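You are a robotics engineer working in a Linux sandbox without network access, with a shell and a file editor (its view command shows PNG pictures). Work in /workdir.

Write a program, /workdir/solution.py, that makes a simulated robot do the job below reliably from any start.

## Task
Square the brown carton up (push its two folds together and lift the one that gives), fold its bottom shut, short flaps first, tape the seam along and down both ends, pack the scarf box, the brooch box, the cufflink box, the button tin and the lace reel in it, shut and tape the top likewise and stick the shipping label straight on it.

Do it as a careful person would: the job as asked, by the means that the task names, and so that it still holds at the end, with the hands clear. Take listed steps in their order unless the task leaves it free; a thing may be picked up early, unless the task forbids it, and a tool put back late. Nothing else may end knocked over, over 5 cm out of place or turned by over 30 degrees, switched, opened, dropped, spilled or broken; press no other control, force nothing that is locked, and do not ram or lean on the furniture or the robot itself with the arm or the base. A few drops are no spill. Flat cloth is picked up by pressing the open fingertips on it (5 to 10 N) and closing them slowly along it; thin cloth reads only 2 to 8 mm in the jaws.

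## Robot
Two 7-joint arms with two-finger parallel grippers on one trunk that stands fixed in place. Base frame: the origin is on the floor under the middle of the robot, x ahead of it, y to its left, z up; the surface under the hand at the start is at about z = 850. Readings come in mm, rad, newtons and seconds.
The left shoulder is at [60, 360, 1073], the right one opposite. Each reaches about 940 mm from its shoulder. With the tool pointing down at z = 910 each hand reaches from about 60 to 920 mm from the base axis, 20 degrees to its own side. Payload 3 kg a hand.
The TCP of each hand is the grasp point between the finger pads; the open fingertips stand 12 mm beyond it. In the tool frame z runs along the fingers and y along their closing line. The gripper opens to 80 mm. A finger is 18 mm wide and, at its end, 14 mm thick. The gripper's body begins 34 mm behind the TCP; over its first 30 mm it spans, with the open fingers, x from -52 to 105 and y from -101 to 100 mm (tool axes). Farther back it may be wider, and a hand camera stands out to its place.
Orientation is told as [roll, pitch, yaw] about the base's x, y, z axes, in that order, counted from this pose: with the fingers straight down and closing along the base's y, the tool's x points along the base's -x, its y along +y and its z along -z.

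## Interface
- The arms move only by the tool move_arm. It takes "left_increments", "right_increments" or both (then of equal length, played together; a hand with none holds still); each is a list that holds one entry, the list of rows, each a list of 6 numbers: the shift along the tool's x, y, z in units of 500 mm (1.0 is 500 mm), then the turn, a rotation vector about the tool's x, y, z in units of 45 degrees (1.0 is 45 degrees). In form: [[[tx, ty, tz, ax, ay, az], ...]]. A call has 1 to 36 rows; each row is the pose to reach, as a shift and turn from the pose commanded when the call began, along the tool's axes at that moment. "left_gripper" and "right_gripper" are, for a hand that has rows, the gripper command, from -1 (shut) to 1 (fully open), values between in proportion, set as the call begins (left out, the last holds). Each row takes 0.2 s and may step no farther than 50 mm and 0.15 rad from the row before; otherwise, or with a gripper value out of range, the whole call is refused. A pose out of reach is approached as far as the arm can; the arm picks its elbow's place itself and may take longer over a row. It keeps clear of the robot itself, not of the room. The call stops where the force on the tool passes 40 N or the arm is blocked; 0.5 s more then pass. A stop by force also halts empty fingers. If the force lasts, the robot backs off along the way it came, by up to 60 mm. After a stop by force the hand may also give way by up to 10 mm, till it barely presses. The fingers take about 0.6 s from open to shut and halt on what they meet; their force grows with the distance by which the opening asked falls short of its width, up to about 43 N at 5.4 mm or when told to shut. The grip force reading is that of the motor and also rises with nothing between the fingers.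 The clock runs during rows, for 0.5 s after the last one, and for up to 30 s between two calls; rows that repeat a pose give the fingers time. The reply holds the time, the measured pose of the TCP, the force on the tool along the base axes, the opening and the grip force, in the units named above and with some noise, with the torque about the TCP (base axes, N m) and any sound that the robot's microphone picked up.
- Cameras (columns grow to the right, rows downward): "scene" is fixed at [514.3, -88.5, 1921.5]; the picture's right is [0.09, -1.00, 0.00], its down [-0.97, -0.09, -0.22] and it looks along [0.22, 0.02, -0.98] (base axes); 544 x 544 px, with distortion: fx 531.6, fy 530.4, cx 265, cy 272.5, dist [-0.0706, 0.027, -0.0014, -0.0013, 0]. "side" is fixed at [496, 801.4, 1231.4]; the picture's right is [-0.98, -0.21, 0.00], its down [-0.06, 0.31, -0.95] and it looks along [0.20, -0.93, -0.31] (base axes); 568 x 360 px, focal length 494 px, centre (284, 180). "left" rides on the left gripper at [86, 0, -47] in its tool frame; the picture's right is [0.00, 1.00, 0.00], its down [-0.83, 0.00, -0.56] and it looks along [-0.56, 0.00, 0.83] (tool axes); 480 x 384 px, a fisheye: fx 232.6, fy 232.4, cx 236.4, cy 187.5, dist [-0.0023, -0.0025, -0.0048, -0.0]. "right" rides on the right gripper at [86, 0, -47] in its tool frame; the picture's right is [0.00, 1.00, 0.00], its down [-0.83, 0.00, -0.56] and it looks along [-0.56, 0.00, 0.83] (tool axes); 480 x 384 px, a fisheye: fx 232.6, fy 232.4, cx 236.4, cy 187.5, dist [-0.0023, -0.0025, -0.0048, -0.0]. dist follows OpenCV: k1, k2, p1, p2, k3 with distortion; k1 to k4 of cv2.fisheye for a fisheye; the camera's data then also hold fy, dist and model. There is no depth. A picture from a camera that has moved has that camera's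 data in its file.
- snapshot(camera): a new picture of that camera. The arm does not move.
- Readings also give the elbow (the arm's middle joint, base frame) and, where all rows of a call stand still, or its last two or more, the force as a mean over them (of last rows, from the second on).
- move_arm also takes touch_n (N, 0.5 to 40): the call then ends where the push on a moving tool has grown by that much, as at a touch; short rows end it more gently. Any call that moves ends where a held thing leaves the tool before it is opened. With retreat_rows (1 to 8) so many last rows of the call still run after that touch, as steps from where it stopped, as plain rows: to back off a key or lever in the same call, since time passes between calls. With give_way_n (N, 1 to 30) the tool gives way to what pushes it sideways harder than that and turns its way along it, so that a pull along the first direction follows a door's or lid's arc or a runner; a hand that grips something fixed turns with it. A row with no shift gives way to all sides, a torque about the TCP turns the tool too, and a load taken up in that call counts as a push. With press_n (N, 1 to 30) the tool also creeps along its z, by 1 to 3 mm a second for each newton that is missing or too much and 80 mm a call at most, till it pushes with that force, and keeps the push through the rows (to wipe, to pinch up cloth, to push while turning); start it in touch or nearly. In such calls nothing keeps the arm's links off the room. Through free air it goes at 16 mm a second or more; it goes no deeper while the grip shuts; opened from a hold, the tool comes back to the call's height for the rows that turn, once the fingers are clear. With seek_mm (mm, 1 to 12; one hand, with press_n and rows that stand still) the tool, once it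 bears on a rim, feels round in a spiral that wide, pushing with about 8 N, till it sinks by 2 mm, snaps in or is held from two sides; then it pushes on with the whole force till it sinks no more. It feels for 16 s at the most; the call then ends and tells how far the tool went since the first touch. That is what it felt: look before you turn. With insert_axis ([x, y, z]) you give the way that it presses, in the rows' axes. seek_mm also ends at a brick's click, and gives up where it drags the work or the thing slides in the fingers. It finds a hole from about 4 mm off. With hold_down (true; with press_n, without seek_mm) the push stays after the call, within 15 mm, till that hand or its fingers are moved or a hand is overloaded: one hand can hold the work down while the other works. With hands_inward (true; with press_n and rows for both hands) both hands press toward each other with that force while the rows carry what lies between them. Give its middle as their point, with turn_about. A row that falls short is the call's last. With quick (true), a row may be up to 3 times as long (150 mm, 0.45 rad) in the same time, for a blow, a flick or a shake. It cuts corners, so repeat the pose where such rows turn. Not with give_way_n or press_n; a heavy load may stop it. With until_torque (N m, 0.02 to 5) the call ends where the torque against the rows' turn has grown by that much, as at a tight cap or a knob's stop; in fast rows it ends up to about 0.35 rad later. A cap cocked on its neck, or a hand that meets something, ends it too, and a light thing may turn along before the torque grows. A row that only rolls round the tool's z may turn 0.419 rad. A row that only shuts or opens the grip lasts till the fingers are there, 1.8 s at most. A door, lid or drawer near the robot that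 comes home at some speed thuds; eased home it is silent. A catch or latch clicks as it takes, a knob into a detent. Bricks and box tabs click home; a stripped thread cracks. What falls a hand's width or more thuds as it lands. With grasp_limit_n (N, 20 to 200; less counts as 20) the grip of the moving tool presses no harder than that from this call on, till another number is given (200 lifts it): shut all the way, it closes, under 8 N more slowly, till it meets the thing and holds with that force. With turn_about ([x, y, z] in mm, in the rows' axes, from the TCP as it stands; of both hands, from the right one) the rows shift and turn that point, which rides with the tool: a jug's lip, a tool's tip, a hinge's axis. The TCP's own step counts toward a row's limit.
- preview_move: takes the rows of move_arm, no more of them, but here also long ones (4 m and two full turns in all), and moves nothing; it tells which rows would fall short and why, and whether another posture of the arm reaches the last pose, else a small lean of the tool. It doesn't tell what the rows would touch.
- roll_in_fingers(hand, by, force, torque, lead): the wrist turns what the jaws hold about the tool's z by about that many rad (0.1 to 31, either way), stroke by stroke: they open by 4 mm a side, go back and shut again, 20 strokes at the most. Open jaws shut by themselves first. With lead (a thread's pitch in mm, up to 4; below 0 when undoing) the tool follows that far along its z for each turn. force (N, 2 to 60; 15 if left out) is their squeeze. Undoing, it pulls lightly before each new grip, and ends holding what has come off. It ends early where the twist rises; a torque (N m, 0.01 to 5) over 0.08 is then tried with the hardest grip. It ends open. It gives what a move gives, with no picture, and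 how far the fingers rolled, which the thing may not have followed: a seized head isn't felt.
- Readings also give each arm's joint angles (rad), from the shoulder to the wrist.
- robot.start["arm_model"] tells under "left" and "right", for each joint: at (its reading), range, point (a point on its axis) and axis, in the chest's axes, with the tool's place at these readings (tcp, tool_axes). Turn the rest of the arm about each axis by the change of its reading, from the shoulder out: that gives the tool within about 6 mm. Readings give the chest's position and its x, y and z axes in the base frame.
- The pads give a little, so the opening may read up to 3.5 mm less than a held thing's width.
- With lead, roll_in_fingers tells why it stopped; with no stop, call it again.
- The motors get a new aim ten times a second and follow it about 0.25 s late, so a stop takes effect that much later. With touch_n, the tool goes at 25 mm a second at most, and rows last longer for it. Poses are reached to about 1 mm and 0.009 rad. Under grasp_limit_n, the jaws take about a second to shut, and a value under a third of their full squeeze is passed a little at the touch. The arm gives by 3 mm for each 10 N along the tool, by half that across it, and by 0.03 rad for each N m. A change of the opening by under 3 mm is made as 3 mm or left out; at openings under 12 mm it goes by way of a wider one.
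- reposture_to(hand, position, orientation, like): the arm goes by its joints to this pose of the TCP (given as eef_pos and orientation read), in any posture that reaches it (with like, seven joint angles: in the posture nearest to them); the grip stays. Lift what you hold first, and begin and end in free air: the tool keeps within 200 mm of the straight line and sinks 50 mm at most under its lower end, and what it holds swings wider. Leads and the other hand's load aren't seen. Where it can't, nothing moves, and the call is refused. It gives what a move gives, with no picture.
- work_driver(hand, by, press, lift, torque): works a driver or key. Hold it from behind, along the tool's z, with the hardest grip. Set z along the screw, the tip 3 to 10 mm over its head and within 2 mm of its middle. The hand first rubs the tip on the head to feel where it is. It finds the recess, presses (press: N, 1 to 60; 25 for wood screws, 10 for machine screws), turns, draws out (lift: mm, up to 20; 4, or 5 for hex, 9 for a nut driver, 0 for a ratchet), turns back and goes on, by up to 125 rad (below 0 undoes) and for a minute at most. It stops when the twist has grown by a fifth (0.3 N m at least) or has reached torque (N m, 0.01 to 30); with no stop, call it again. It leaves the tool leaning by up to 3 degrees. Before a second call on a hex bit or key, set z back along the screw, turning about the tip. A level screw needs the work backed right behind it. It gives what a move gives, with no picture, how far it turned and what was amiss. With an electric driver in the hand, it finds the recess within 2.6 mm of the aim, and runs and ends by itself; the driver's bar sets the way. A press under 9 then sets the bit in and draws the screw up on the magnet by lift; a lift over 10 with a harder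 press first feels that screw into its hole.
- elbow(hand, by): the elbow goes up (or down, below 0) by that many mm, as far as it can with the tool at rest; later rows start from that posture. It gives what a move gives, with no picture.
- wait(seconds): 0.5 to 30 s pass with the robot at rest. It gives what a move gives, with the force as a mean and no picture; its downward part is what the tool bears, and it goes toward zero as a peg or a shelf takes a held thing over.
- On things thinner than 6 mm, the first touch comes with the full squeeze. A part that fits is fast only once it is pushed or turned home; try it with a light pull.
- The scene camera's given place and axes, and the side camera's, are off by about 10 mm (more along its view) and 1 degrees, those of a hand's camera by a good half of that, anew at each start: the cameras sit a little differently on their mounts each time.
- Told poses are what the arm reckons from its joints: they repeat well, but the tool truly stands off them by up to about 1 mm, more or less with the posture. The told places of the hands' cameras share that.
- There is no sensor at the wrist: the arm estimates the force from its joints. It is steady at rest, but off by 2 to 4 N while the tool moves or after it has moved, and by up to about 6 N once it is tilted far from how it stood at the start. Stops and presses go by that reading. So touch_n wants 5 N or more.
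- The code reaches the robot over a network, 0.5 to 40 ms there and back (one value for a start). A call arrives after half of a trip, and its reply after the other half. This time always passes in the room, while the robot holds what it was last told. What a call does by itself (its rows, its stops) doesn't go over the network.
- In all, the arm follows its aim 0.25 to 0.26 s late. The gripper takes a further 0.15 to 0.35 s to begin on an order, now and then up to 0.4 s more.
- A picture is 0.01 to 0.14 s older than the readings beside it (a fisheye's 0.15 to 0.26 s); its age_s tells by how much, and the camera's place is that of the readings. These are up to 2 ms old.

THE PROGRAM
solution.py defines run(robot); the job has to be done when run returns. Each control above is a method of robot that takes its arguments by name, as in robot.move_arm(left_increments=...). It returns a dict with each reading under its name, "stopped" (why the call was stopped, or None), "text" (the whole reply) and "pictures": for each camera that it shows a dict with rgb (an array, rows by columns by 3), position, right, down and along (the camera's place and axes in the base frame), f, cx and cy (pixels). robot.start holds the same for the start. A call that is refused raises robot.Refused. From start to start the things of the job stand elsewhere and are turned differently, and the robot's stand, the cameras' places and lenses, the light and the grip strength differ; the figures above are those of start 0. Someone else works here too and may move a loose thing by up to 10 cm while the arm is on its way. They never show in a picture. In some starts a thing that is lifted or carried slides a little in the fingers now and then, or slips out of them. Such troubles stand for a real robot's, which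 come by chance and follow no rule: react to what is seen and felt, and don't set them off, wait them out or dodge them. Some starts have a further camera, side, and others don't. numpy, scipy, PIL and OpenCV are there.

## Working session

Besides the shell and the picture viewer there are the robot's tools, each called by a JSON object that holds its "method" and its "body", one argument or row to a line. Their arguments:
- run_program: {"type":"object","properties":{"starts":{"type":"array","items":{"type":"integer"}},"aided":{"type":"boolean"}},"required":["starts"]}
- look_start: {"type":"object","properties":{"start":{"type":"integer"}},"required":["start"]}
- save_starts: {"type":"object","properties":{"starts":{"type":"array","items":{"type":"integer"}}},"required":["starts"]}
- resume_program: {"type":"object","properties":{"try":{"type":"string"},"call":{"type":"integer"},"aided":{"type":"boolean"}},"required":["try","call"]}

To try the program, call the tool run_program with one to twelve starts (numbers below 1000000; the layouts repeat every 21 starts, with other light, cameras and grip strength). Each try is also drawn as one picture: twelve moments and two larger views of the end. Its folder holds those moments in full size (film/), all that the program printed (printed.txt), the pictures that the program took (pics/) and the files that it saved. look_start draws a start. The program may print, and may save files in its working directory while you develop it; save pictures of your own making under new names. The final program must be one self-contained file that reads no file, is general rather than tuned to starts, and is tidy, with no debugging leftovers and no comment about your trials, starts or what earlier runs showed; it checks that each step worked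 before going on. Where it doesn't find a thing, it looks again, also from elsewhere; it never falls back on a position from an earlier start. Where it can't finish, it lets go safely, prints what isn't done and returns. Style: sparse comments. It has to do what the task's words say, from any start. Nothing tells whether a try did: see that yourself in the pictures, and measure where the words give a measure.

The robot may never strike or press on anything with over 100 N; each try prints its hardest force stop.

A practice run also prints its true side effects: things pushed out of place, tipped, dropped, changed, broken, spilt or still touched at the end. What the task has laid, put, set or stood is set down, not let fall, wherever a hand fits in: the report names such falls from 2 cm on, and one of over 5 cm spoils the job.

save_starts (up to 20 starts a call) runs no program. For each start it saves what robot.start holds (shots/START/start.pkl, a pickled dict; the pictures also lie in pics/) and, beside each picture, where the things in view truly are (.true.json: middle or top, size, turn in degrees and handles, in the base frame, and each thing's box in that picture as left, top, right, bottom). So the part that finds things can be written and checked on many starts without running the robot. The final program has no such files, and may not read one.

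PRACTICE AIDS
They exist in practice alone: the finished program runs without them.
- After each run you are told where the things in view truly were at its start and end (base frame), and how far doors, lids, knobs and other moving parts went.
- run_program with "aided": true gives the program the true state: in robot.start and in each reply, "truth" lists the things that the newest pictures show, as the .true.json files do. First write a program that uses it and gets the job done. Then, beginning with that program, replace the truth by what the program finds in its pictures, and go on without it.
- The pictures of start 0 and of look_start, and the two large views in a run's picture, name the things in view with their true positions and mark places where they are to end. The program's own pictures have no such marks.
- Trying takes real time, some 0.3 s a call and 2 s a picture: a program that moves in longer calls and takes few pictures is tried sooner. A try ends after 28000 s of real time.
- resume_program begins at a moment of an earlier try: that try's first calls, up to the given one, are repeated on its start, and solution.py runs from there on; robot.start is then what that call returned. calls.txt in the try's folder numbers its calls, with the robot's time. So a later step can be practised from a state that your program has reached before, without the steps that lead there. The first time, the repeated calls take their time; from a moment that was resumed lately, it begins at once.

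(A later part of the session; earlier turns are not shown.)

View /workdir/runs/081_start58/film.png

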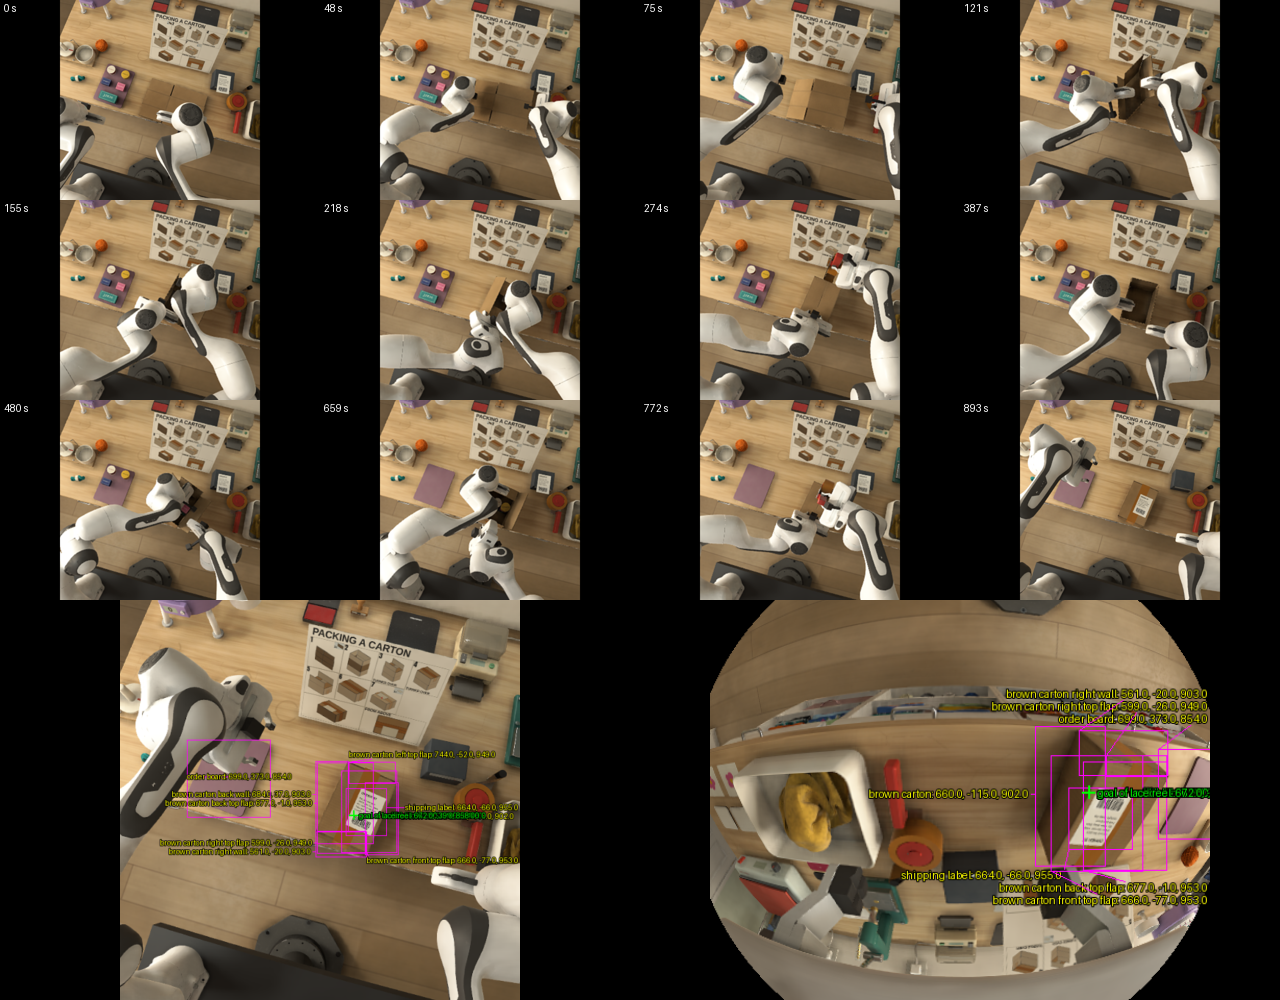

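```bash
cd /workdir && cat src/n_tape.py && cat src/r_job.py
```

```text
# The tape gun's frame lies at its middle, x from the handle to the roller, z along the roll's axis.
# It is held with the handle's end resting under the hand's camera, so that its weight can't turn it in the jaws.
DRAG = pose(vec(-48, -16, 23), DOWN)
HANDLE = pose(vec(-48, -16, -1), rot(Y, -20.5) @ DOWN)
ROLLER = vec(139.5, -47, 0)
TAIL = 55


def gun_way(G, edge):
    """From the gun's place out to where the hand has room for a deep grip."""
    return [G] + [shifted(G, vec(edge + 115 - G[0, 3], y, 0)) for y in (4, 66)]


def grip_handle(A, T):
    """Shuts the fingers on the gun's handle, or opens them again if it isn't there."""
    held = not A.go("right", T, grip=45, step=5, turn=0.08, hold=1, touch_n=15) and 20 < A.grip("right", 0) < 24.5
    if not held:
        A.grip("right", 45)
    return held


def drag_gun(A, way):
    A.go("right", [shifted(G @ DRAG, Z) for G in way], step=10, hold=1)
    A.grip("right", 45)


def see_gun(A, near):
    poses = [viewing(apply(near, -20 * X), distance, side, 58) for distance, side in ((250, 0), (380, -25), (400, 25))]
    spreads = iter(((150, 40), (250, 100), (350, 180)))
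    return locate(A, "right", "the tape gun", poses, lambda views: find_gun(views, apply(near, 36 * X)[:2], *next(spreads)), 0.38)


def take_gun(A, room):
    """Finds the gun, pulls it clear of its neighbours and lifts it."""
    G = gun_way(room.gun, room.edge)[-1] if room.gun_out else room.gun
    A.ready("right", viewing(apply(G, -20 * X), 380, heading(G), 60))
    for _ in range(3):
        G = see_gun(A, G)
        if not room.gun_out:
            room.gun = G
        way = gun_way(room.gun, room.edge)[1 + room.gun_out:]
        A.go("right", [shifted(G @ DRAG, 60 * Z), shifted(G @ DRAG, 25 * Z)], grip=45)
        if grip_handle(A, G @ DRAG):
            G, room.gun_out = way[-1], True
            drag_gun(A, way)
            A.go("right", shifted(G @ HANDLE, 14 * Z), turn=0.08)
            if grip_handle(A, G @ HANDLE):
                room.gun_in_hand = True
                A.go("right", shifted(G @ HANDLE, 30 * Z), step=8)
                return
    raise Failed("the fingers miss the tape gun")


def with_gun(A, room, work):
    """Does some work with the gun in the right hand, and begins anew if it slips."""
    for attempt in range(5):
        try:
            if not room.gun_in_hand:
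                take_gun(A, room)
            return work(attempt)
        except Slipped:
            if A.width("right") > 15:
                with contextlib.suppress(Slipped):
                    lay_gun(A, room)
            room.gun_in_hand = False
    raise Failed("the tape gun keeps slipping")


def lay_gun(A, room):
    here, T = A.cmd["right"], gun_way(room.gun, room.edge)[-1] @ HANDLE
    over = shifted(T, 120 * Z)
    A.go("right", [shifted(blend(here, over, 0.5), vec(0, -40, 70)), over, shifted(T, 40 * Z)], step=30, turn=0.11)
    A.go("right", T, step=5, hold=1, touch_n=15)
    A.grip("right", 45)
    room.gun_in_hand = False


def put_gun(A, room):
    way = gun_way(room.gun, room.edge)[::-1]
    lay_gun(A, room)
    A.go("right", shifted(way[0] @ DRAG, 3 * Z), step=8, turn=0.08)
    if grip_handle(A, way[0] @ DRAG):
        drag_gun(A, way[1:])
        room.gun_out = False
    A.go("right", shifted(A.cmd["right"], 100 * Z), step=20)
    require(not room.gun_out, "the tape gun can't be put back")


def rolling(B, x, z, slope, twist=0):
    """The hand that holds the roller at x, z of the carton, the handle raised by the slope. A twist lets weak jaws press harder."""
    R = np.column_stack([X * cos(slope) - Z * sin(slope), X * sin(slope) + Z * cos(slope), -Y])
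    return B @ pose(vec(x, 0, z) - R @ ROLLER, R) @ turned(HANDLE, HANDLE[:3, 3], Z, twist)


def roll(A, B, top, way, **options):
    """Takes the roller through (x, height over the top, slope and perhaps twist)."""
    A.go("right", [rolling(B, x, top + z, *angles) for x, z, *angles in way], **options)


def tape_end(A, B, top, out, slope, heights, push, twist=0):
    """Rolls along the far (1) or near (-1) end wall. The gun yields in the jaws under this push, so the hand keeps closing in."""
    first, last = heights
    for more in (0, 1, 2):
        before, turn = A.rips, twist * (1 + 0.4 * more)
        roll(A, B, top, [(out * (END + 26), first, slope)], step=15)
        roll(A, B, top, [(out * (END + 6), first, slope)], step=4, hold=1)
        wall = apply(inv(B) @ A.at("right") @ inv(HANDLE), ROLLER)[0] - out * (push + 4 * more)
        roll(A, B, top, [(wall, first, slope, 0.8 * turn), (wall - 4 * out, last, slope, turn)], step=4, turn=0.04)
        if A.rips - before >= 1 + (more == 0):
            return wall - 4 * out
        roll(A, B, top, [(out * (END + 26), last, slope)], step=10)
    raise Failed("no tape sticks to the carton's end")


def steadying(B, x, z):
    """The left hand with its fingertips on the left rim of the shut carton."""
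    return leaning(apply(B, vec(x, 64, z)), B[:3, 1], 38, corner=vec(9, 0, 12))


def tape_seam(A, B, top, pressing, wary):
    ahead, side = B[:3, 0], B[:3, 1]

    def aside(z):
        return steadying(B, -10, top + z)

    here, over = A.cmd["right"], rolling(B, END + 30, top + 15, 82)
    way = [shifted(here, vec(-60, 0, 200)), shifted(blend(here, over, 0.5), vec(-40, -60, 150)), shifted(over, vec(-30, -80, 20)), over]
    A.go("right", way, step=25, turn=0.1)
    on_flaps = gap(A.cmd["left"], pressing)[0] < 20
    if on_flaps:
        A.go("left", pressing, step=4)
    roll(A, B, top, [(END + 26, -TAIL, 85)], step=15)
    A.set_elbow("right", 1400)
    if wary and on_flaps and abs(roll_offset(A.look("left"), A.at("right") @ inv(HANDLE))) > 7:
        A.go("right", way[::-1], step=25, turn=0.1)
        raise Slipped("the tape gun has slid in the fingers")
    wall = tape_end(A, B, top, 1, 85, (-TAIL, -3), 8, np.interp(A.last["right_grasp_force"], (20, 30), (-7, 0)))
    roll(A, B, top, [(wall + 1, 5, 80), (wall - 6, 8.5, 75)], step=3)
    roll(A, B, top, [(25, 8.3, 68)], step=7)
    here = A.cmd["left"]
    upright = leaning(apply(B, vec(-115, 130, top + 35)), unit(side / 2 - ahead), 22)
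    A.go("left", [shifted(here, 20 * Z - 20 * ahead), shifted(here, 30 * Z - 30 * ahead + 60 * side), upright,
                  shifted(aside(30), 50 * side), aside(20)], step=20, grip=80)
    A.go("left", aside(-7), step=5)
    roll(A, B, top, [(-40, 8, 66), (-END - 2, 7.5, 64)], step=7)
    roll(A, B, top, [(-END - 26, 7, 56), (-END - 38, 0, 36)], step=12, turn=0.08)
    wall = tape_end(A, B, top, -1, 22, (-8, -TAIL), 4)
    roll(A, B, top, [(wall - 22, -TAIL, 24)], step=8)
    A.go("right", [shifted(rolling(B, -END - 50, top - 20, 45), -80 * side),
                   shifted(rolling(B, -END - 50, top + 60, 60), -200 * side)], step=20)
    A.go("left", aside(60), step=15)


def pinch(P, clear):
    """Both hands with their fingertips at the long walls, on the y axis of the frame P."""
    return [P @ pose(out * (SHORT / 2 + CARD + clear) - 9 * X - R @ vec(9, 0, 12), R)
            for out in (Y, -Y) for R in [aim(-out * cos(15) + X * sin(15), -X)]]


def quarter_turn(A, first, last, corners):
    """Rolls the pinched carton by 90 degrees, its corners (in the pinch frame) clear of the table."""
    A.move(*pinch(first, -5), step=4, hold=1)
    way = []
    for t in np.linspace(0, 1, 11):
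        P = blend(first, last, t)
        way.append(shifted(P, (apply(first, corners)[:, 2].min() + 15 - apply(P, corners)[:, 2].min()) * Z))
    A.move(*zip(*[pinch(P, -5) for P in way]), step=15, turn=0.1)
    A.move(*pinch(last, -5), step=5, hold=1)
    A.move(*pinch(last, 15), step=7)


def turn_over(A, B, goal):
    tall = RIM_DOWN + CARD
    corners = np.array([(x, 0, z) for x in (-END, END) for z in (-tall / 2, tall / 2)])
    stands = [B @ pose(tall / 2 * Z), goal @ pose(END * Z, rot(Y, 90)), goal @ pose(tall / 2 * Z, rot(Y, 180))]
    holds = [pose(vec(-30, 0, 50)), pose(vec(-35, 0, 12), rot(Y, -90))]
    first = stands[0] @ holds[0]
    over = pinch(shifted(first, 90 * Z), 50)
    for hand, T in zip(HANDS, over):
        A.ready(hand, shifted(T, vec(-40, 0, 1170 - T[2, 3])))
    A.move(*zip(over, pinch(first, 15)), step=25, grips={"left": 20, "right": 20})
    for i, hold in enumerate(holds):
        if i:
            A.move(*zip(*[pinch(blend(stands[1] @ holds[0], stands[1] @ hold, t), 15) for t in (0.25, 0.5, 0.75, 1)]), turn=0.12)
        quarter_turn(A, stands[i] @ hold, stands[i + 1] @ hold, apply(inv(hold), corners))
    A.move(*pinch(shifted(stands[2] @ holds[1], 170 * Z), 70), step=25)


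PARK = {"left": pose(vec(520, 250, 1170), DOWN), "right": pose(vec(520, -300, 1170), DOWN)}


def look_round(A, targets):
    """Looks at a target with each hand from five sides and learns how the cameras sit."""
    angles = (380, 0, 66), (340, -50, 56), (270, -10, 50), (340, 45, 58), (300, 5, 68)
    for hand, target in zip(HANDS, targets):
        A.ready(hand, viewing(target, *angles[0]))
    pics, blocks = {h: [] for h in HANDS}, []
    for angle in angles:
        A.move(*[viewing(target, *angle) for target in targets], grips={"left": 80, "right": 80}, hold=2)
        blocks.append(A.blocks())
        for hand in HANDS:
            pics[hand].append(A.picture(hand))
    for hand in HANDS:
        A.mount[hand] = calibrate(pics[hand], A.at(hand))
    return [[View(mounted(pic, A.mount[hand]), b) for pic, b in zip(pics[hand], blocks)] for hand in HANDS]


def survey(A, room):
    wanted = {
        "edge": (lambda: find_edge(left + right), 0.25),
        "mat": (lambda: find_mat(left), 0.25),
        "gun": (lambda: find_gun(right), 0.35),
        "label": (lambda: find_label(right), 0.45),
        "carton": (lambda: find_flat(right, on_table(720, -50, -90), ((130, 190), 45)), 0.28),
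        **{name: (lambda name=name: find_thing(left, name, (740, 240), (220, 280)), SURE) for name in THINGS},
    }
    found = {}
    for x, y in ((720, 170), (760, 300), (660, 220)):
        left, right = look_round(A, (vec(x, y, TABLE), vec(x + 10, -185 - y / 2, TABLE)))
        for name in wanted.keys() - found.keys():
            find, least = wanted[name]
            place, score = find()
            if score > least:
                found[name] = place
        if len(found) == len(wanted):
            break
    require(len(found) == len(wanted), "not to be seen: " + ", ".join(wanted.keys() - found.keys()))
    room.things = {name: found.pop(name) for name in THINGS}
    vars(room).update(found)
    lay_out(room)


def lay_out(room):
    """Picks the places to work at."""
    left, right = room.mat[:, 1].min(), room.gun[1, 3] + 64
    ahead = min(np.clip(700, room.edge + 135, room.edge + 155), room.label[0, 3] - 178)
    room.flat = on_table(ahead, min(max(-15, right + 345), left - 160), -90)
    room.work = on_table(np.clip(room.edge + 120, 672, 692), np.clip(left - 130, -90, -40), -11)
    room.packing = on_table(room.work[0, 3], np.clip(left - 180, -95, -40), -23)


def see_flat(A, near):
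    poses = [viewing(apply(near, 95 * X), *angle) for angle in ((330, 0, 66), (400, 30, 60), (400, -30, 60))]
    return locate(A, "right", "the flat carton", poses, lambda views: find_flat(views, near, (110, 30)), 0.3)


def see_tube(A, near):
    poses = [viewing(apply(near, vec(70, 0, 50)), *angle) for angle in ((360, 0, 58), (400, -25, 56), (300, 0, 68))]
    above, aside = A.look("left"), A.cmd["right"]
    found = locate(A, "right", "the carton", poses, lambda views: find_tube([above, *views], near), 0.23)
    A.go("right", aside, grip=0)
    return found


def open_carton(A, room):
    F = room.carton
    for offset in (0, -0.7, 0.7, 0):
        for _ in range(3):
            if gap(F, room.flat)[0] > 12 or gap(F, room.flat)[1] > 0.06:
                slide_flat(A, F, room.flat, room.edge)
                F = see_flat(A, room.flat)
        square_up(A, F, offset)
        F, shear = see_tube(A, F)
        if shear > 30:
            break
        F = see_flat(A, F)
    else:
        raise Failed("the carton's fold doesn't lift")
    standing = on_table(*room.work[:2, 3], 15)
    stand_up(A, F, shear, standing)
    set_square(A, standing, room.work, shear + 10)


def shut_bottom(A, room):
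    room.carton = fold_flaps(A, room.work, RIM_DOWN)


def tape(A, room, rim):
    pressing = shifted(A.cmd["left"], -3.5 * Z)
    with_gun(A, room, lambda attempt: tape_seam(A, room.carton, rim + CARD, pressing, attempt < 3))
    with_gun(A, room, lambda _: put_gun(A, room))
    A.ready("left", PARK["left"])
    room.carton = watch(A, room.carton, rim, (90, 90, 90, 90, 90), (4, 0, 0, 0, 0))
    require(tape_share(A.look("right"), room.carton, rim) > 0.85, "the tape doesn't cover the seam")


def tape_bottom(A, room):
    tape(A, room, RIM_DOWN)


def turn_up(A, room):
    upright = on_table(*room.work[:2, 3], 0)
    turn_over(A, room.carton, upright)
    splay_top(A, upright, room.packing)
    room.carton = room.packing


def fill(A, room):
    for name in THINGS:
        pack(A, room, name)


def shut_top(A, room):
    retake_top(A, room.carton, room.work)
    room.carton = fold_flaps(A, room.work, RIM_UP)


def tape_top(A, room):
    tape(A, room, RIM_UP)


def label(A, room):
    B = room.carton
    take_label(A, room.label)
    stick_label(A, B)
    L = locate(A, "right", "the label on the carton", from_the_right(B, RIM_UP),
               lambda views: find_label(views, B[:2, 3], 60, RIM_UP + 2, heading(B)), 0.45)
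    require(abs(heading(inv(B) @ L)) < 6, "the label lies askew")


STEPS = {
    "find the things": survey,
    "square the carton up": open_carton,
    "fold its bottom shut": shut_bottom,
    "tape its bottom": tape_bottom,
    "turn it over": turn_up,
    "pack the things": fill,
    "fold its top shut": shut_top,
    "tape its top": tape_top,
    "stick the label on": label,
}


def let_go(A, room):
    """Sets down what the hands hold and takes them away."""
    with contextlib.suppress(Failed, A.robot.Refused):
        A.sync()
        if room.gun_in_hand:
            A.go("right", shifted(A.cmd["right"], vec(0, -60, 60)), step=15)
            put_gun(A, room)
    laden = [h for h in HANDS if A.width(h) > 0.15 and A.last[h + "_grasp_force"] > 8]
    for hands in [laden] if laden and on_card(A, *laden) else zip(laden):
        with contextlib.suppress(Failed, A.robot.Refused):
            drop = min(hand_points([A.cmd[h]], A.width(h))[:, 2].min() for h in hands) - TABLE - 5
            A.move(**{h: shifted(A.cmd[h], -drop * Z) for h in hands}, step=5, touch_n=6)
    for hand in sorted(HANDS, key=lambda h: -A.cmd[h][2, 3]):
        with contextlib.suppress(Failed, A.robot.Refused):
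            A.grip(hand, min(80, A.width(hand) + 25))
            back = shifted(A.cmd[hand], -40 * A.cmd[hand][:3, 2])
            up = shifted(back, max(0, 1170 - back[2, 3]) * Z)
            A.go(hand, [back, up, pose(PARK[hand][:3, 3], up[:3, :3])], step=15)


def run(robot):
    A, room, left_to_do = Arms(robot), types.SimpleNamespace(gun_out=False, gun_in_hand=False), dict(STEPS)
    try:
        for name, step in STEPS.items():
            step(A, room)
            del left_to_do[name]
        A.ready("right", PARK["right"])
    except Exception as trouble:
        print("Stopped:", trouble)
        let_go(A, room)
    print("Not done: " + ", ".join(left_to_do) if left_to_do else "The carton is packed, taped and labelled.")
```

```bash
cd /workdir && cat src/a_base.py && cat src/f_find.py
```

```text
import contextlib
import functools
import itertools
import math
import re
import types

import cv2
import numpy as np
from scipy.optimize import least_squares
from scipy.spatial.transform import Rotation

X, Y, Z = np.eye(3)
DOWN = np.diag([-1.0, 1.0, -1.0])
HANDS = ("left", "right")
CAMERA = np.array([86.0, 0.0, -47.0])
TABLE = 850.0
TIP = np.array([0.0, 0.0, 12.0])

# The carton's inner size, its card and flaps, in mm. The short flaps' creases are sunk below the rim.
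LONG, SHORT, CARD, FLAP = 220.0, 150.0, 3.5, 75.0
WALL, SUNK = 101.4, 4.1
RIM_UP, RIM_DOWN = CARD / 2 + WALL, FLAP + WALL
END = LONG / 2 + CARD


class Failed(Exception):
    pass


class Slipped(Failed):
    pass


def require(condition, otherwise):
    if not condition:
        raise Failed(otherwise)


def vec(*a):
    return np.array(a, float)


def unit(v):
    return np.asarray(v, float) / np.linalg.norm(v)


def sin(deg):
    return math.sin(math.radians(deg))


def cos(deg):
    return math.cos(math.radians(deg))


def rot(axis, deg):
    return Rotation.from_rotvec(unit(axis) * math.radians(deg)).as_matrix()


def rotvec(R):
    return Rotation.from_matrix(R).as_rotvec()


def wrap(deg, period=360.0):
    return (deg + period / 2) % period - period / 2


def pose(p=(0, 0, 0), R=np.eye(3)):
    T = np.eye(4)
    T[:3, :3], T[:3, 3] = R, p
    return T


def inv(T):
    return pose(-T[:3, :3].T @ T[:3, 3], T[:3, :3].T)


def apply(T, pts):
    return np.asarray(pts, float) @ T[:3, :3].T + T[:3, 3]


def shifted(T, d):
    return pose(T[:3, 3] + d, T[:3, :3])


def aim(z, x):
    """Tool axes with the fingers along z and the camera side towards x."""
    z = unit(z)
    x = unit(x - np.dot(x, z) * z)
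    return np.column_stack([x, np.cross(z, x), z])


def turned(T, point, axis, deg):
    R = rot(axis, deg)
    return pose(point - R @ point, R) @ T


def blend(A, B, t):
    R = A[:3, :3] @ Rotation.from_rotvec(t * rotvec(A[:3, :3].T @ B[:3, :3])).as_matrix()
    return pose(A[:3, 3] + t * (B[:3, 3] - A[:3, 3]), R)


def gap(A, B):
    return np.linalg.norm(A[:3, 3] - B[:3, 3]), np.linalg.norm(rotvec(A[:3, :3].T @ B[:3, :3]))


class Arms:
    """Moves both hands through poses given in the base frame."""

    def __init__(self, robot):
        self.robot = robot
        self.last = robot.start
        self.cmd = {h: self.at(h) for h in HANDS}
        self.chain = {h: Chain(robot.start, h) for h in HANDS}
        self.mount = {h: np.zeros(6) for h in HANDS}
        self.rips = 0

    def at(self, hand):
        R = Rotation.from_euler("xyz", self.last[hand + "_orientation"]).as_matrix()
        return pose(self.last[hand + "_eef_pos"], R @ DOWN)

    def width(self, hand):
        return self.last[hand + "_grip_width"]

    def joints(self, hand):
        return np.array(self.last[hand + "_joint angles"])

    def sync(self, *hands):
        for h in hands or HANDS:
            self.cmd[h] = self.at(h)

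    def play(self, rows, grips, **options):
        """Plays the rows in one call. Returns how many of them were done; one that falls a little short is the last."""
        args = dict(options)
        for h, poses in rows.items():
            steps = [inv(self.cmd[h]) @ T for T in poses]
            args[h + "_increments"] = [[[*map(float, S[:3, 3] / 500), *map(float, rotvec(S[:3, :3]) / (math.pi / 4))] for S in steps]]
            if grips.get(h) is not None:
                args[h + "_gripper"] = float(np.clip(grips[h] / 40 - 1, -1, 1))
        idle = {h: self.at(h) for h in HANDS if h not in rows}
        self.last = self.robot.move_arm(**args)
        text, stopped = self.last["text"], self.last["stopped"]
        if stopped:
            self.cmd.update(idle)
        self.rips += len(re.findall(r"\brip\b", text))
        short = dict(re.findall(r"(left|right) hand out of reach\D*(\d+)", text))
        done = min(map(int, short.values()), default=len(poses))
        for h, poses in rows.items():
            self.cmd[h] = self.at(h) if stopped or h in short else poses[done - 1]
        if "left the tool" in (stopped or ""):
            raise Slipped("it slipped out of the fingers")
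        require(not stopped or "touch_n" in options, stopped)
        for h in short:
            distance, angle = gap(self.cmd[h], rows[h][done - 1])
            require(distance < 35 and angle < 0.2, f"the {h} arm doesn't reach its goal")
        return done

    def move(self, left=None, right=None, step=40.0, turn=0.13, grips=None, hold=0, patience=12, **options):
        """Goes through the given poses; returns why it stopped, or None."""
        ways = {h: [w] if isinstance(w, np.ndarray) else list(w)
                for h, w in zip(HANDS, (left, right)) if w is not None}
        count = max(map(len, ways.values()))
        ways = {h: [self.cmd[h]] + w + w[-1:] * (count - len(w)) for h, w in ways.items()}
        rows = {h: [] for h in ways}
        for i in range(count):
            gaps = [gap(w[i], w[i + 1]) for w in ways.values()]
            n = max(1, *(math.ceil(max(d / step, a / turn) - 1e-6) for d, a in gaps))
            for h, w in ways.items():
                rows[h] += [blend(w[i], w[i + 1], (k + 1) / n) for k in range(n)]
        rows = {h: r + r[-1:] * hold for h, r in rows.items()}
        done = self.play({h: r[:36] for h, r in rows.items()}, grips or {}, **options)
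        rest = {h: r[done:] for h, r in rows.items() if r[done:]}
        if self.last["stopped"] or not rest:
            return self.last["stopped"]
        require(patience, "an arm keeps falling short of its way")
        return self.move(**rest, step=step, turn=turn, patience=patience - 1, **options)

    def go(self, hand, way, grip=None, **options):
        return self.move(**{hand: way}, grips={hand: grip}, **options)

    def grip(self, hand, width, **options):
        self.go(hand, self.cmd[hand], grip=width, hold=3, **options)
        return self.width(hand)

    def reposture(self, hand, T, like):
        """Takes a pose in the posture nearest to these joint angles; if there is no way there, the hand comes nearer first."""
        angles = Rotation.from_matrix(T[:3, :3] @ DOWN).as_euler("xyz")
        for turn in (0, 0.5, 1):
            with contextlib.suppress(self.robot.Refused):
                self.last = self.robot.reposture_to(hand=hand, position=T[:3, 3].tolist(), orientation=angles.tolist(),
                                                    like=[float(q) for q in like])
                return self.sync(hand)
            self.go(hand, pose(blend(self.cmd[hand], T, 0.7 + 0.3 * turn)[:3, 3], blend(self.cmd[hand], T, turn)[:3, :3]))

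    def ready(self, hand, T, like=None):
        """Rises clear of the table and takes the pose, by default with the elbow out."""
        if self.cmd[hand][2, 3] < 1150:
            here = self.cmd[hand][:3, 3]
            back = min(0, 620 - here[0])
            self.go(hand, [shifted(self.cmd[hand], vec(back * k, 0, (1160 - here[2]) * h)) for k, h in ((0.3, 0.6), (1, 1))])
        self.reposture(hand, T, self.chain[hand].elbow_out(T) if like is None else like)

    def set_elbow(self, hand, z):
        self.last = self.robot.elbow(hand=hand, by=float(z - self.last[hand + "_elbow"][2]))

    def picture(self, hand):
        return self.robot.snapshot(camera=hand)["pictures"][hand]

    def blocks(self):
        return [b for h in HANDS for b in hand_blocks(self.at(h), self.width(h))]

    def look(self, hand, way=None, **options):
        if way is not None:
            self.go(hand, way, hold=2, **options)
        return View(mounted(self.picture(hand), self.mount[hand]), self.blocks())


def heading(T):
    return math.degrees(math.atan2(T[1, 0], T[0, 0]))


def spot(T):
    return vec(T[0, 3], T[1, 3], heading(T))


def likeness(view, colour):
    """How much each pixel has that colour, whatever the light."""
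    image = np.log(cv2.GaussianBlur(view.pic["rgb"].astype(np.float32), (0, 0), 1) + 12)
    off = image - np.log(vec(*colour) + 12).astype(np.float32)
    shade = off.mean(2, keepdims=True)
    return np.exp(-((off - shade) ** 2).sum(2) / 0.06 - (shade[..., 0] / 0.8) ** 4)


def patches(views, colour, height, radius, middle, reach, count=1):
    """The places within reach of the middle where a patch of that colour and radius lies at that height, best first."""
    cell = 4.0
    xs, ys = (c + np.arange(-r - 40, r + 41, cell) for c, r in zip(middle, np.broadcast_to(reach, 2)))
    points = np.stack([*np.meshgrid(xs, ys), np.full((len(ys), len(xs)), TABLE + height)], -1)
    shown = [v.sees(points) for v in views]
    share = sum(sample(v.pic, points, likeness(v, colour)) * s for v, s in zip(views, shown)) / (sum(shown) + 0.3)
    rate = cv2.GaussianBlur(share, (0, 0), 0.5 * radius / cell) - 0.7 * cv2.GaussianBlur(share, (0, 0), 1.5 * radius / cell)
    rate, points = rate[10:-10, 10:-10], points[10:-10, 10:-10]
    peaks = rate == cv2.dilate(rate, np.ones((13, 13)))
    return [(points[peaks][i, :2], rate[peaks][i]) for i in np.argsort(-rate[peaks])[:count]]


def rigid(edges, *blocks):
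    return lambda: (edges, blocks)


def find_edge(views):
    """The x of the table's front edge."""
    edge = rigid(outline([(0, -500, 0), (0, 500, 0)], False, 16))
    place, _, score = max((fit(views, edge, (x, 0, 0), ((12, 0), 2)) for x in range(450, 660, 20)), key=lambda f: f[2])
    return place[0], score


def flat_edges():
    parts = [outline([(40, -125.7, 10), (259, -125.7, 7), (259, 125.7, 7), (40, 125.7, 10)], False),
             outline([(40, -121.6, 10), (-107, -123, 6), (-107, 123, 6), (40, 121.6, 10)], False)]
    parts += [outline([(u, 53 * side, 10), (u, 121 * side, 10)], False, 4) for u in (37.5, 42.5) for side in (1, -1)]
    return carried(pose(-75 * X), np.vstack(parts))


def find_flat(views, near, spread):
    """The frame of the flat carton's lower long wall, x towards the fold that lifts."""
    place, _, score = fit(views, rigid(flat_edges()), spot(near @ pose(75 * X)), spread)
    return on_table(*place) @ pose(-75 * X), score


def find_mat(views):
    """The corners of the mat that the things lie on."""
    (middle, _), = patches(views, (125, 88, 105), 5, 110, (740, 230), (180, 200))
    corners = [(-95, -126, 5), (95, -126, 5), (95, 126, 5), (-95, 126, 5)]
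    place, _, score = fit(views, rigid(outline(corners)), (*middle, 0), (45, 90))
    return apply(on_table(*place), corners), score


def find_gun(views, near=(780, -440), reach=(140, 180), turn=40):
    edges = np.vstack([circle(0, 0, 53, 38.3), circle(0, 0, 53, 53.5),
                       outline([(-76, -16, 41), (-187, -16, 41), (-187, -38, 41), (-76, -38, 41)], False, 5)])
    found = []
    for middle, _ in patches(views, (175, 52, 45), 53, 38, near, reach, 2):
        place, _, score = fit(views, rigid(edges), (*middle, 0), (20, turn))
        found.append((on_table(*place) @ pose(vec(-36, -10, 29)), score))
    return max(found, key=lambda f: f[1])


def find_label(views, near=(910, -350), reach=(130, 150), height=75, yaw=0):
    """The label, by default on its feeder, x along its length and away from the robot."""
    found = []
    for middle, _ in patches(views, (205, 200, 192), height, 40, near, reach, 3):
        place, _, score = fit(views, rigid(rectangle((-58, 58), (-38.5, 38.5), height, 6)), (*middle, yaw), (40, 25))
        found.append((shifted(on_table(*place), height * Z), score))
    return max(found, key=lambda f: f[1])


def warmth(view, T, xs, ys):
    """Red over blue on a grid in the frame T; tape has more of it than card or wood."""
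    rgb = plan_view(view.pic, T, xs, ys) + 12.0
    return np.log(rgb[..., 0] / rgb[..., 2])


def tape_share(view, B, top):
    """The share of the seam that has tape on both of its sides."""
    warm = warmth(view, B @ pose(top * Z), np.arange(-102, 103, 4.0), vec(-52, 52, -8, 8))
    return (warm[2:].min(0) > np.median(warm[:2]) + 0.12).mean()


def covered(pic):
    """How many rows of a hand's picture the gun's handle covers: it shows red, or black where it rests on the camera."""
    r, g, b = np.median(pic["rgb"][:, 228:248], 1).T
    return np.count_nonzero((g < 18) | ((r > 1.35 * g) & (g < 1.25 * b + 5)))


def roll_offset(view, G):
    """How far along its axis the tape roll is from where it would be on a gun with the frame G."""
    across = np.arange(-80, 81.0)
    warm = warmth(view, G @ pose(-40 * Y, rot(X, 90)), np.arange(20, 61, 4.0), across).mean(1)
    return across[np.convolve(warm, np.ones(49), "same").argmax()]


def solid(size, base):
    """The edges and the body of a box or, if it is as long as wide, of a drum."""
    x, y, top = size[0] / 2, size[1] / 2, base + size[2]
    if x == y:
        return rigid(np.vstack([circle(0, 0, top, x), circle(0, 0, base, x, 14)]),
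                     block(pose(), (-22, 22), (-22, 22), (base - 1, top - 1)))
    posts = [outline([(a, b, base), (a, b, top)], False) for a in (-x, x) for b in (-y, y)]
    return rigid(np.vstack([rectangle((-x, x), (-y, y), top, 5), rectangle((-x, x), (-y, y), base), *posts]),
                 block(pose(), (-x, x), (-y, y), (base, top)))


SURE = 0.18


def find_thing(views, name, near, reach, base=7):
    """The middle of a thing's top, x along its length, and how well both its edges and its colour fit."""
    size, colour = THINGS[name][:2]
    found = []
    for middle, share in patches(views, colour, base + size[2], size[1] / 2, near, reach, 3):
        if share > 0.04:
            place, _, score = fit(views, solid(size, base), (*middle, 0), (12 + (size[0] - size[1]) / 2, 90 * (size[0] != size[1])))
            found.append((shifted(on_table(*place), (base + size[2] + 1) * Z), score * share**0.5))
    return max(found, key=lambda f: f[1], default=(None, 0))


@functools.cache
def sheet(length, height):
    return np.vstack([outline([(-length / 2, y, 0), (-length / 2, y, height), (length / 2, y, height), (length / 2, y, 0)], step=12)
                      for y in (0, CARD)])


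def carton(rim, shear, *flaps, frame=pose()):
    """The standing carton about its middle, x along it, its upper flaps (near, far, left, right) folded inwards by these angles."""
    across, end = SHORT / 2 * vec(cos(shear), sin(shear), 0), vec(sin(shear), -cos(shear), 0)
    sides = ((-LONG / 2 * X, -end, SHORT, SUNK), (LONG / 2 * X, end, SHORT, SUNK), (across, Y, LONG, 0), (-across, -Y, LONG, 0))
    panels = []
    for (middle, out, length, sunk), angle in zip(sides, flaps):
        side = frame @ pose(middle, np.column_stack([vec(out[1], -out[0], 0), out, Z]))
        flap = turned(side @ pose((rim - sunk) * Z), apply(side, vec(0, CARD / 2, rim - sunk)), side[:3, 0], angle)
        panels += [(side @ pose(sunk * Z), length, rim - 2 * sunk), (flap, length - 5, FLAP)]
    return (np.vstack([carried(T, sheet(length, height)) for T, length, height in panels]),
            [block(T, (-length / 2, length / 2), (0, CARD), (0, height)) for T, length, height in panels])


def skewed(shear):
    """The middle of a sheared carton, seen from where it would be if it were squared about its left wall."""
    return pose(SHORT / 2 * vec(-cos(shear), 1 - sin(shear), 0))


def find_carton(views, near, rim, shape, play, spread=(12, 6)):
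    place, shape, score = fit(views, functools.partial(carton, rim), spot(near @ skewed(shape[0])), spread, shape, play)
    return on_table(*place) @ inv(skewed(shape[0])), shape, score


def find_tube(views, near):
    """The frame of the opened carton that lies on its long wall, and the angle at which its short walls stand."""
    lying = pose(vec(0, -FLAP - WALL / 2, SHORT / 2 + CARD), rot(X, -90))
    place, shape, score = fit(views, lambda a: carton(RIM_DOWN, 180 - a, 0, 0, 0, 0, frame=lying @ skewed(180 - a)),
                              spot(near), (25, 10), (50,), (45,))
    return on_table(*place), shape[0], score
```

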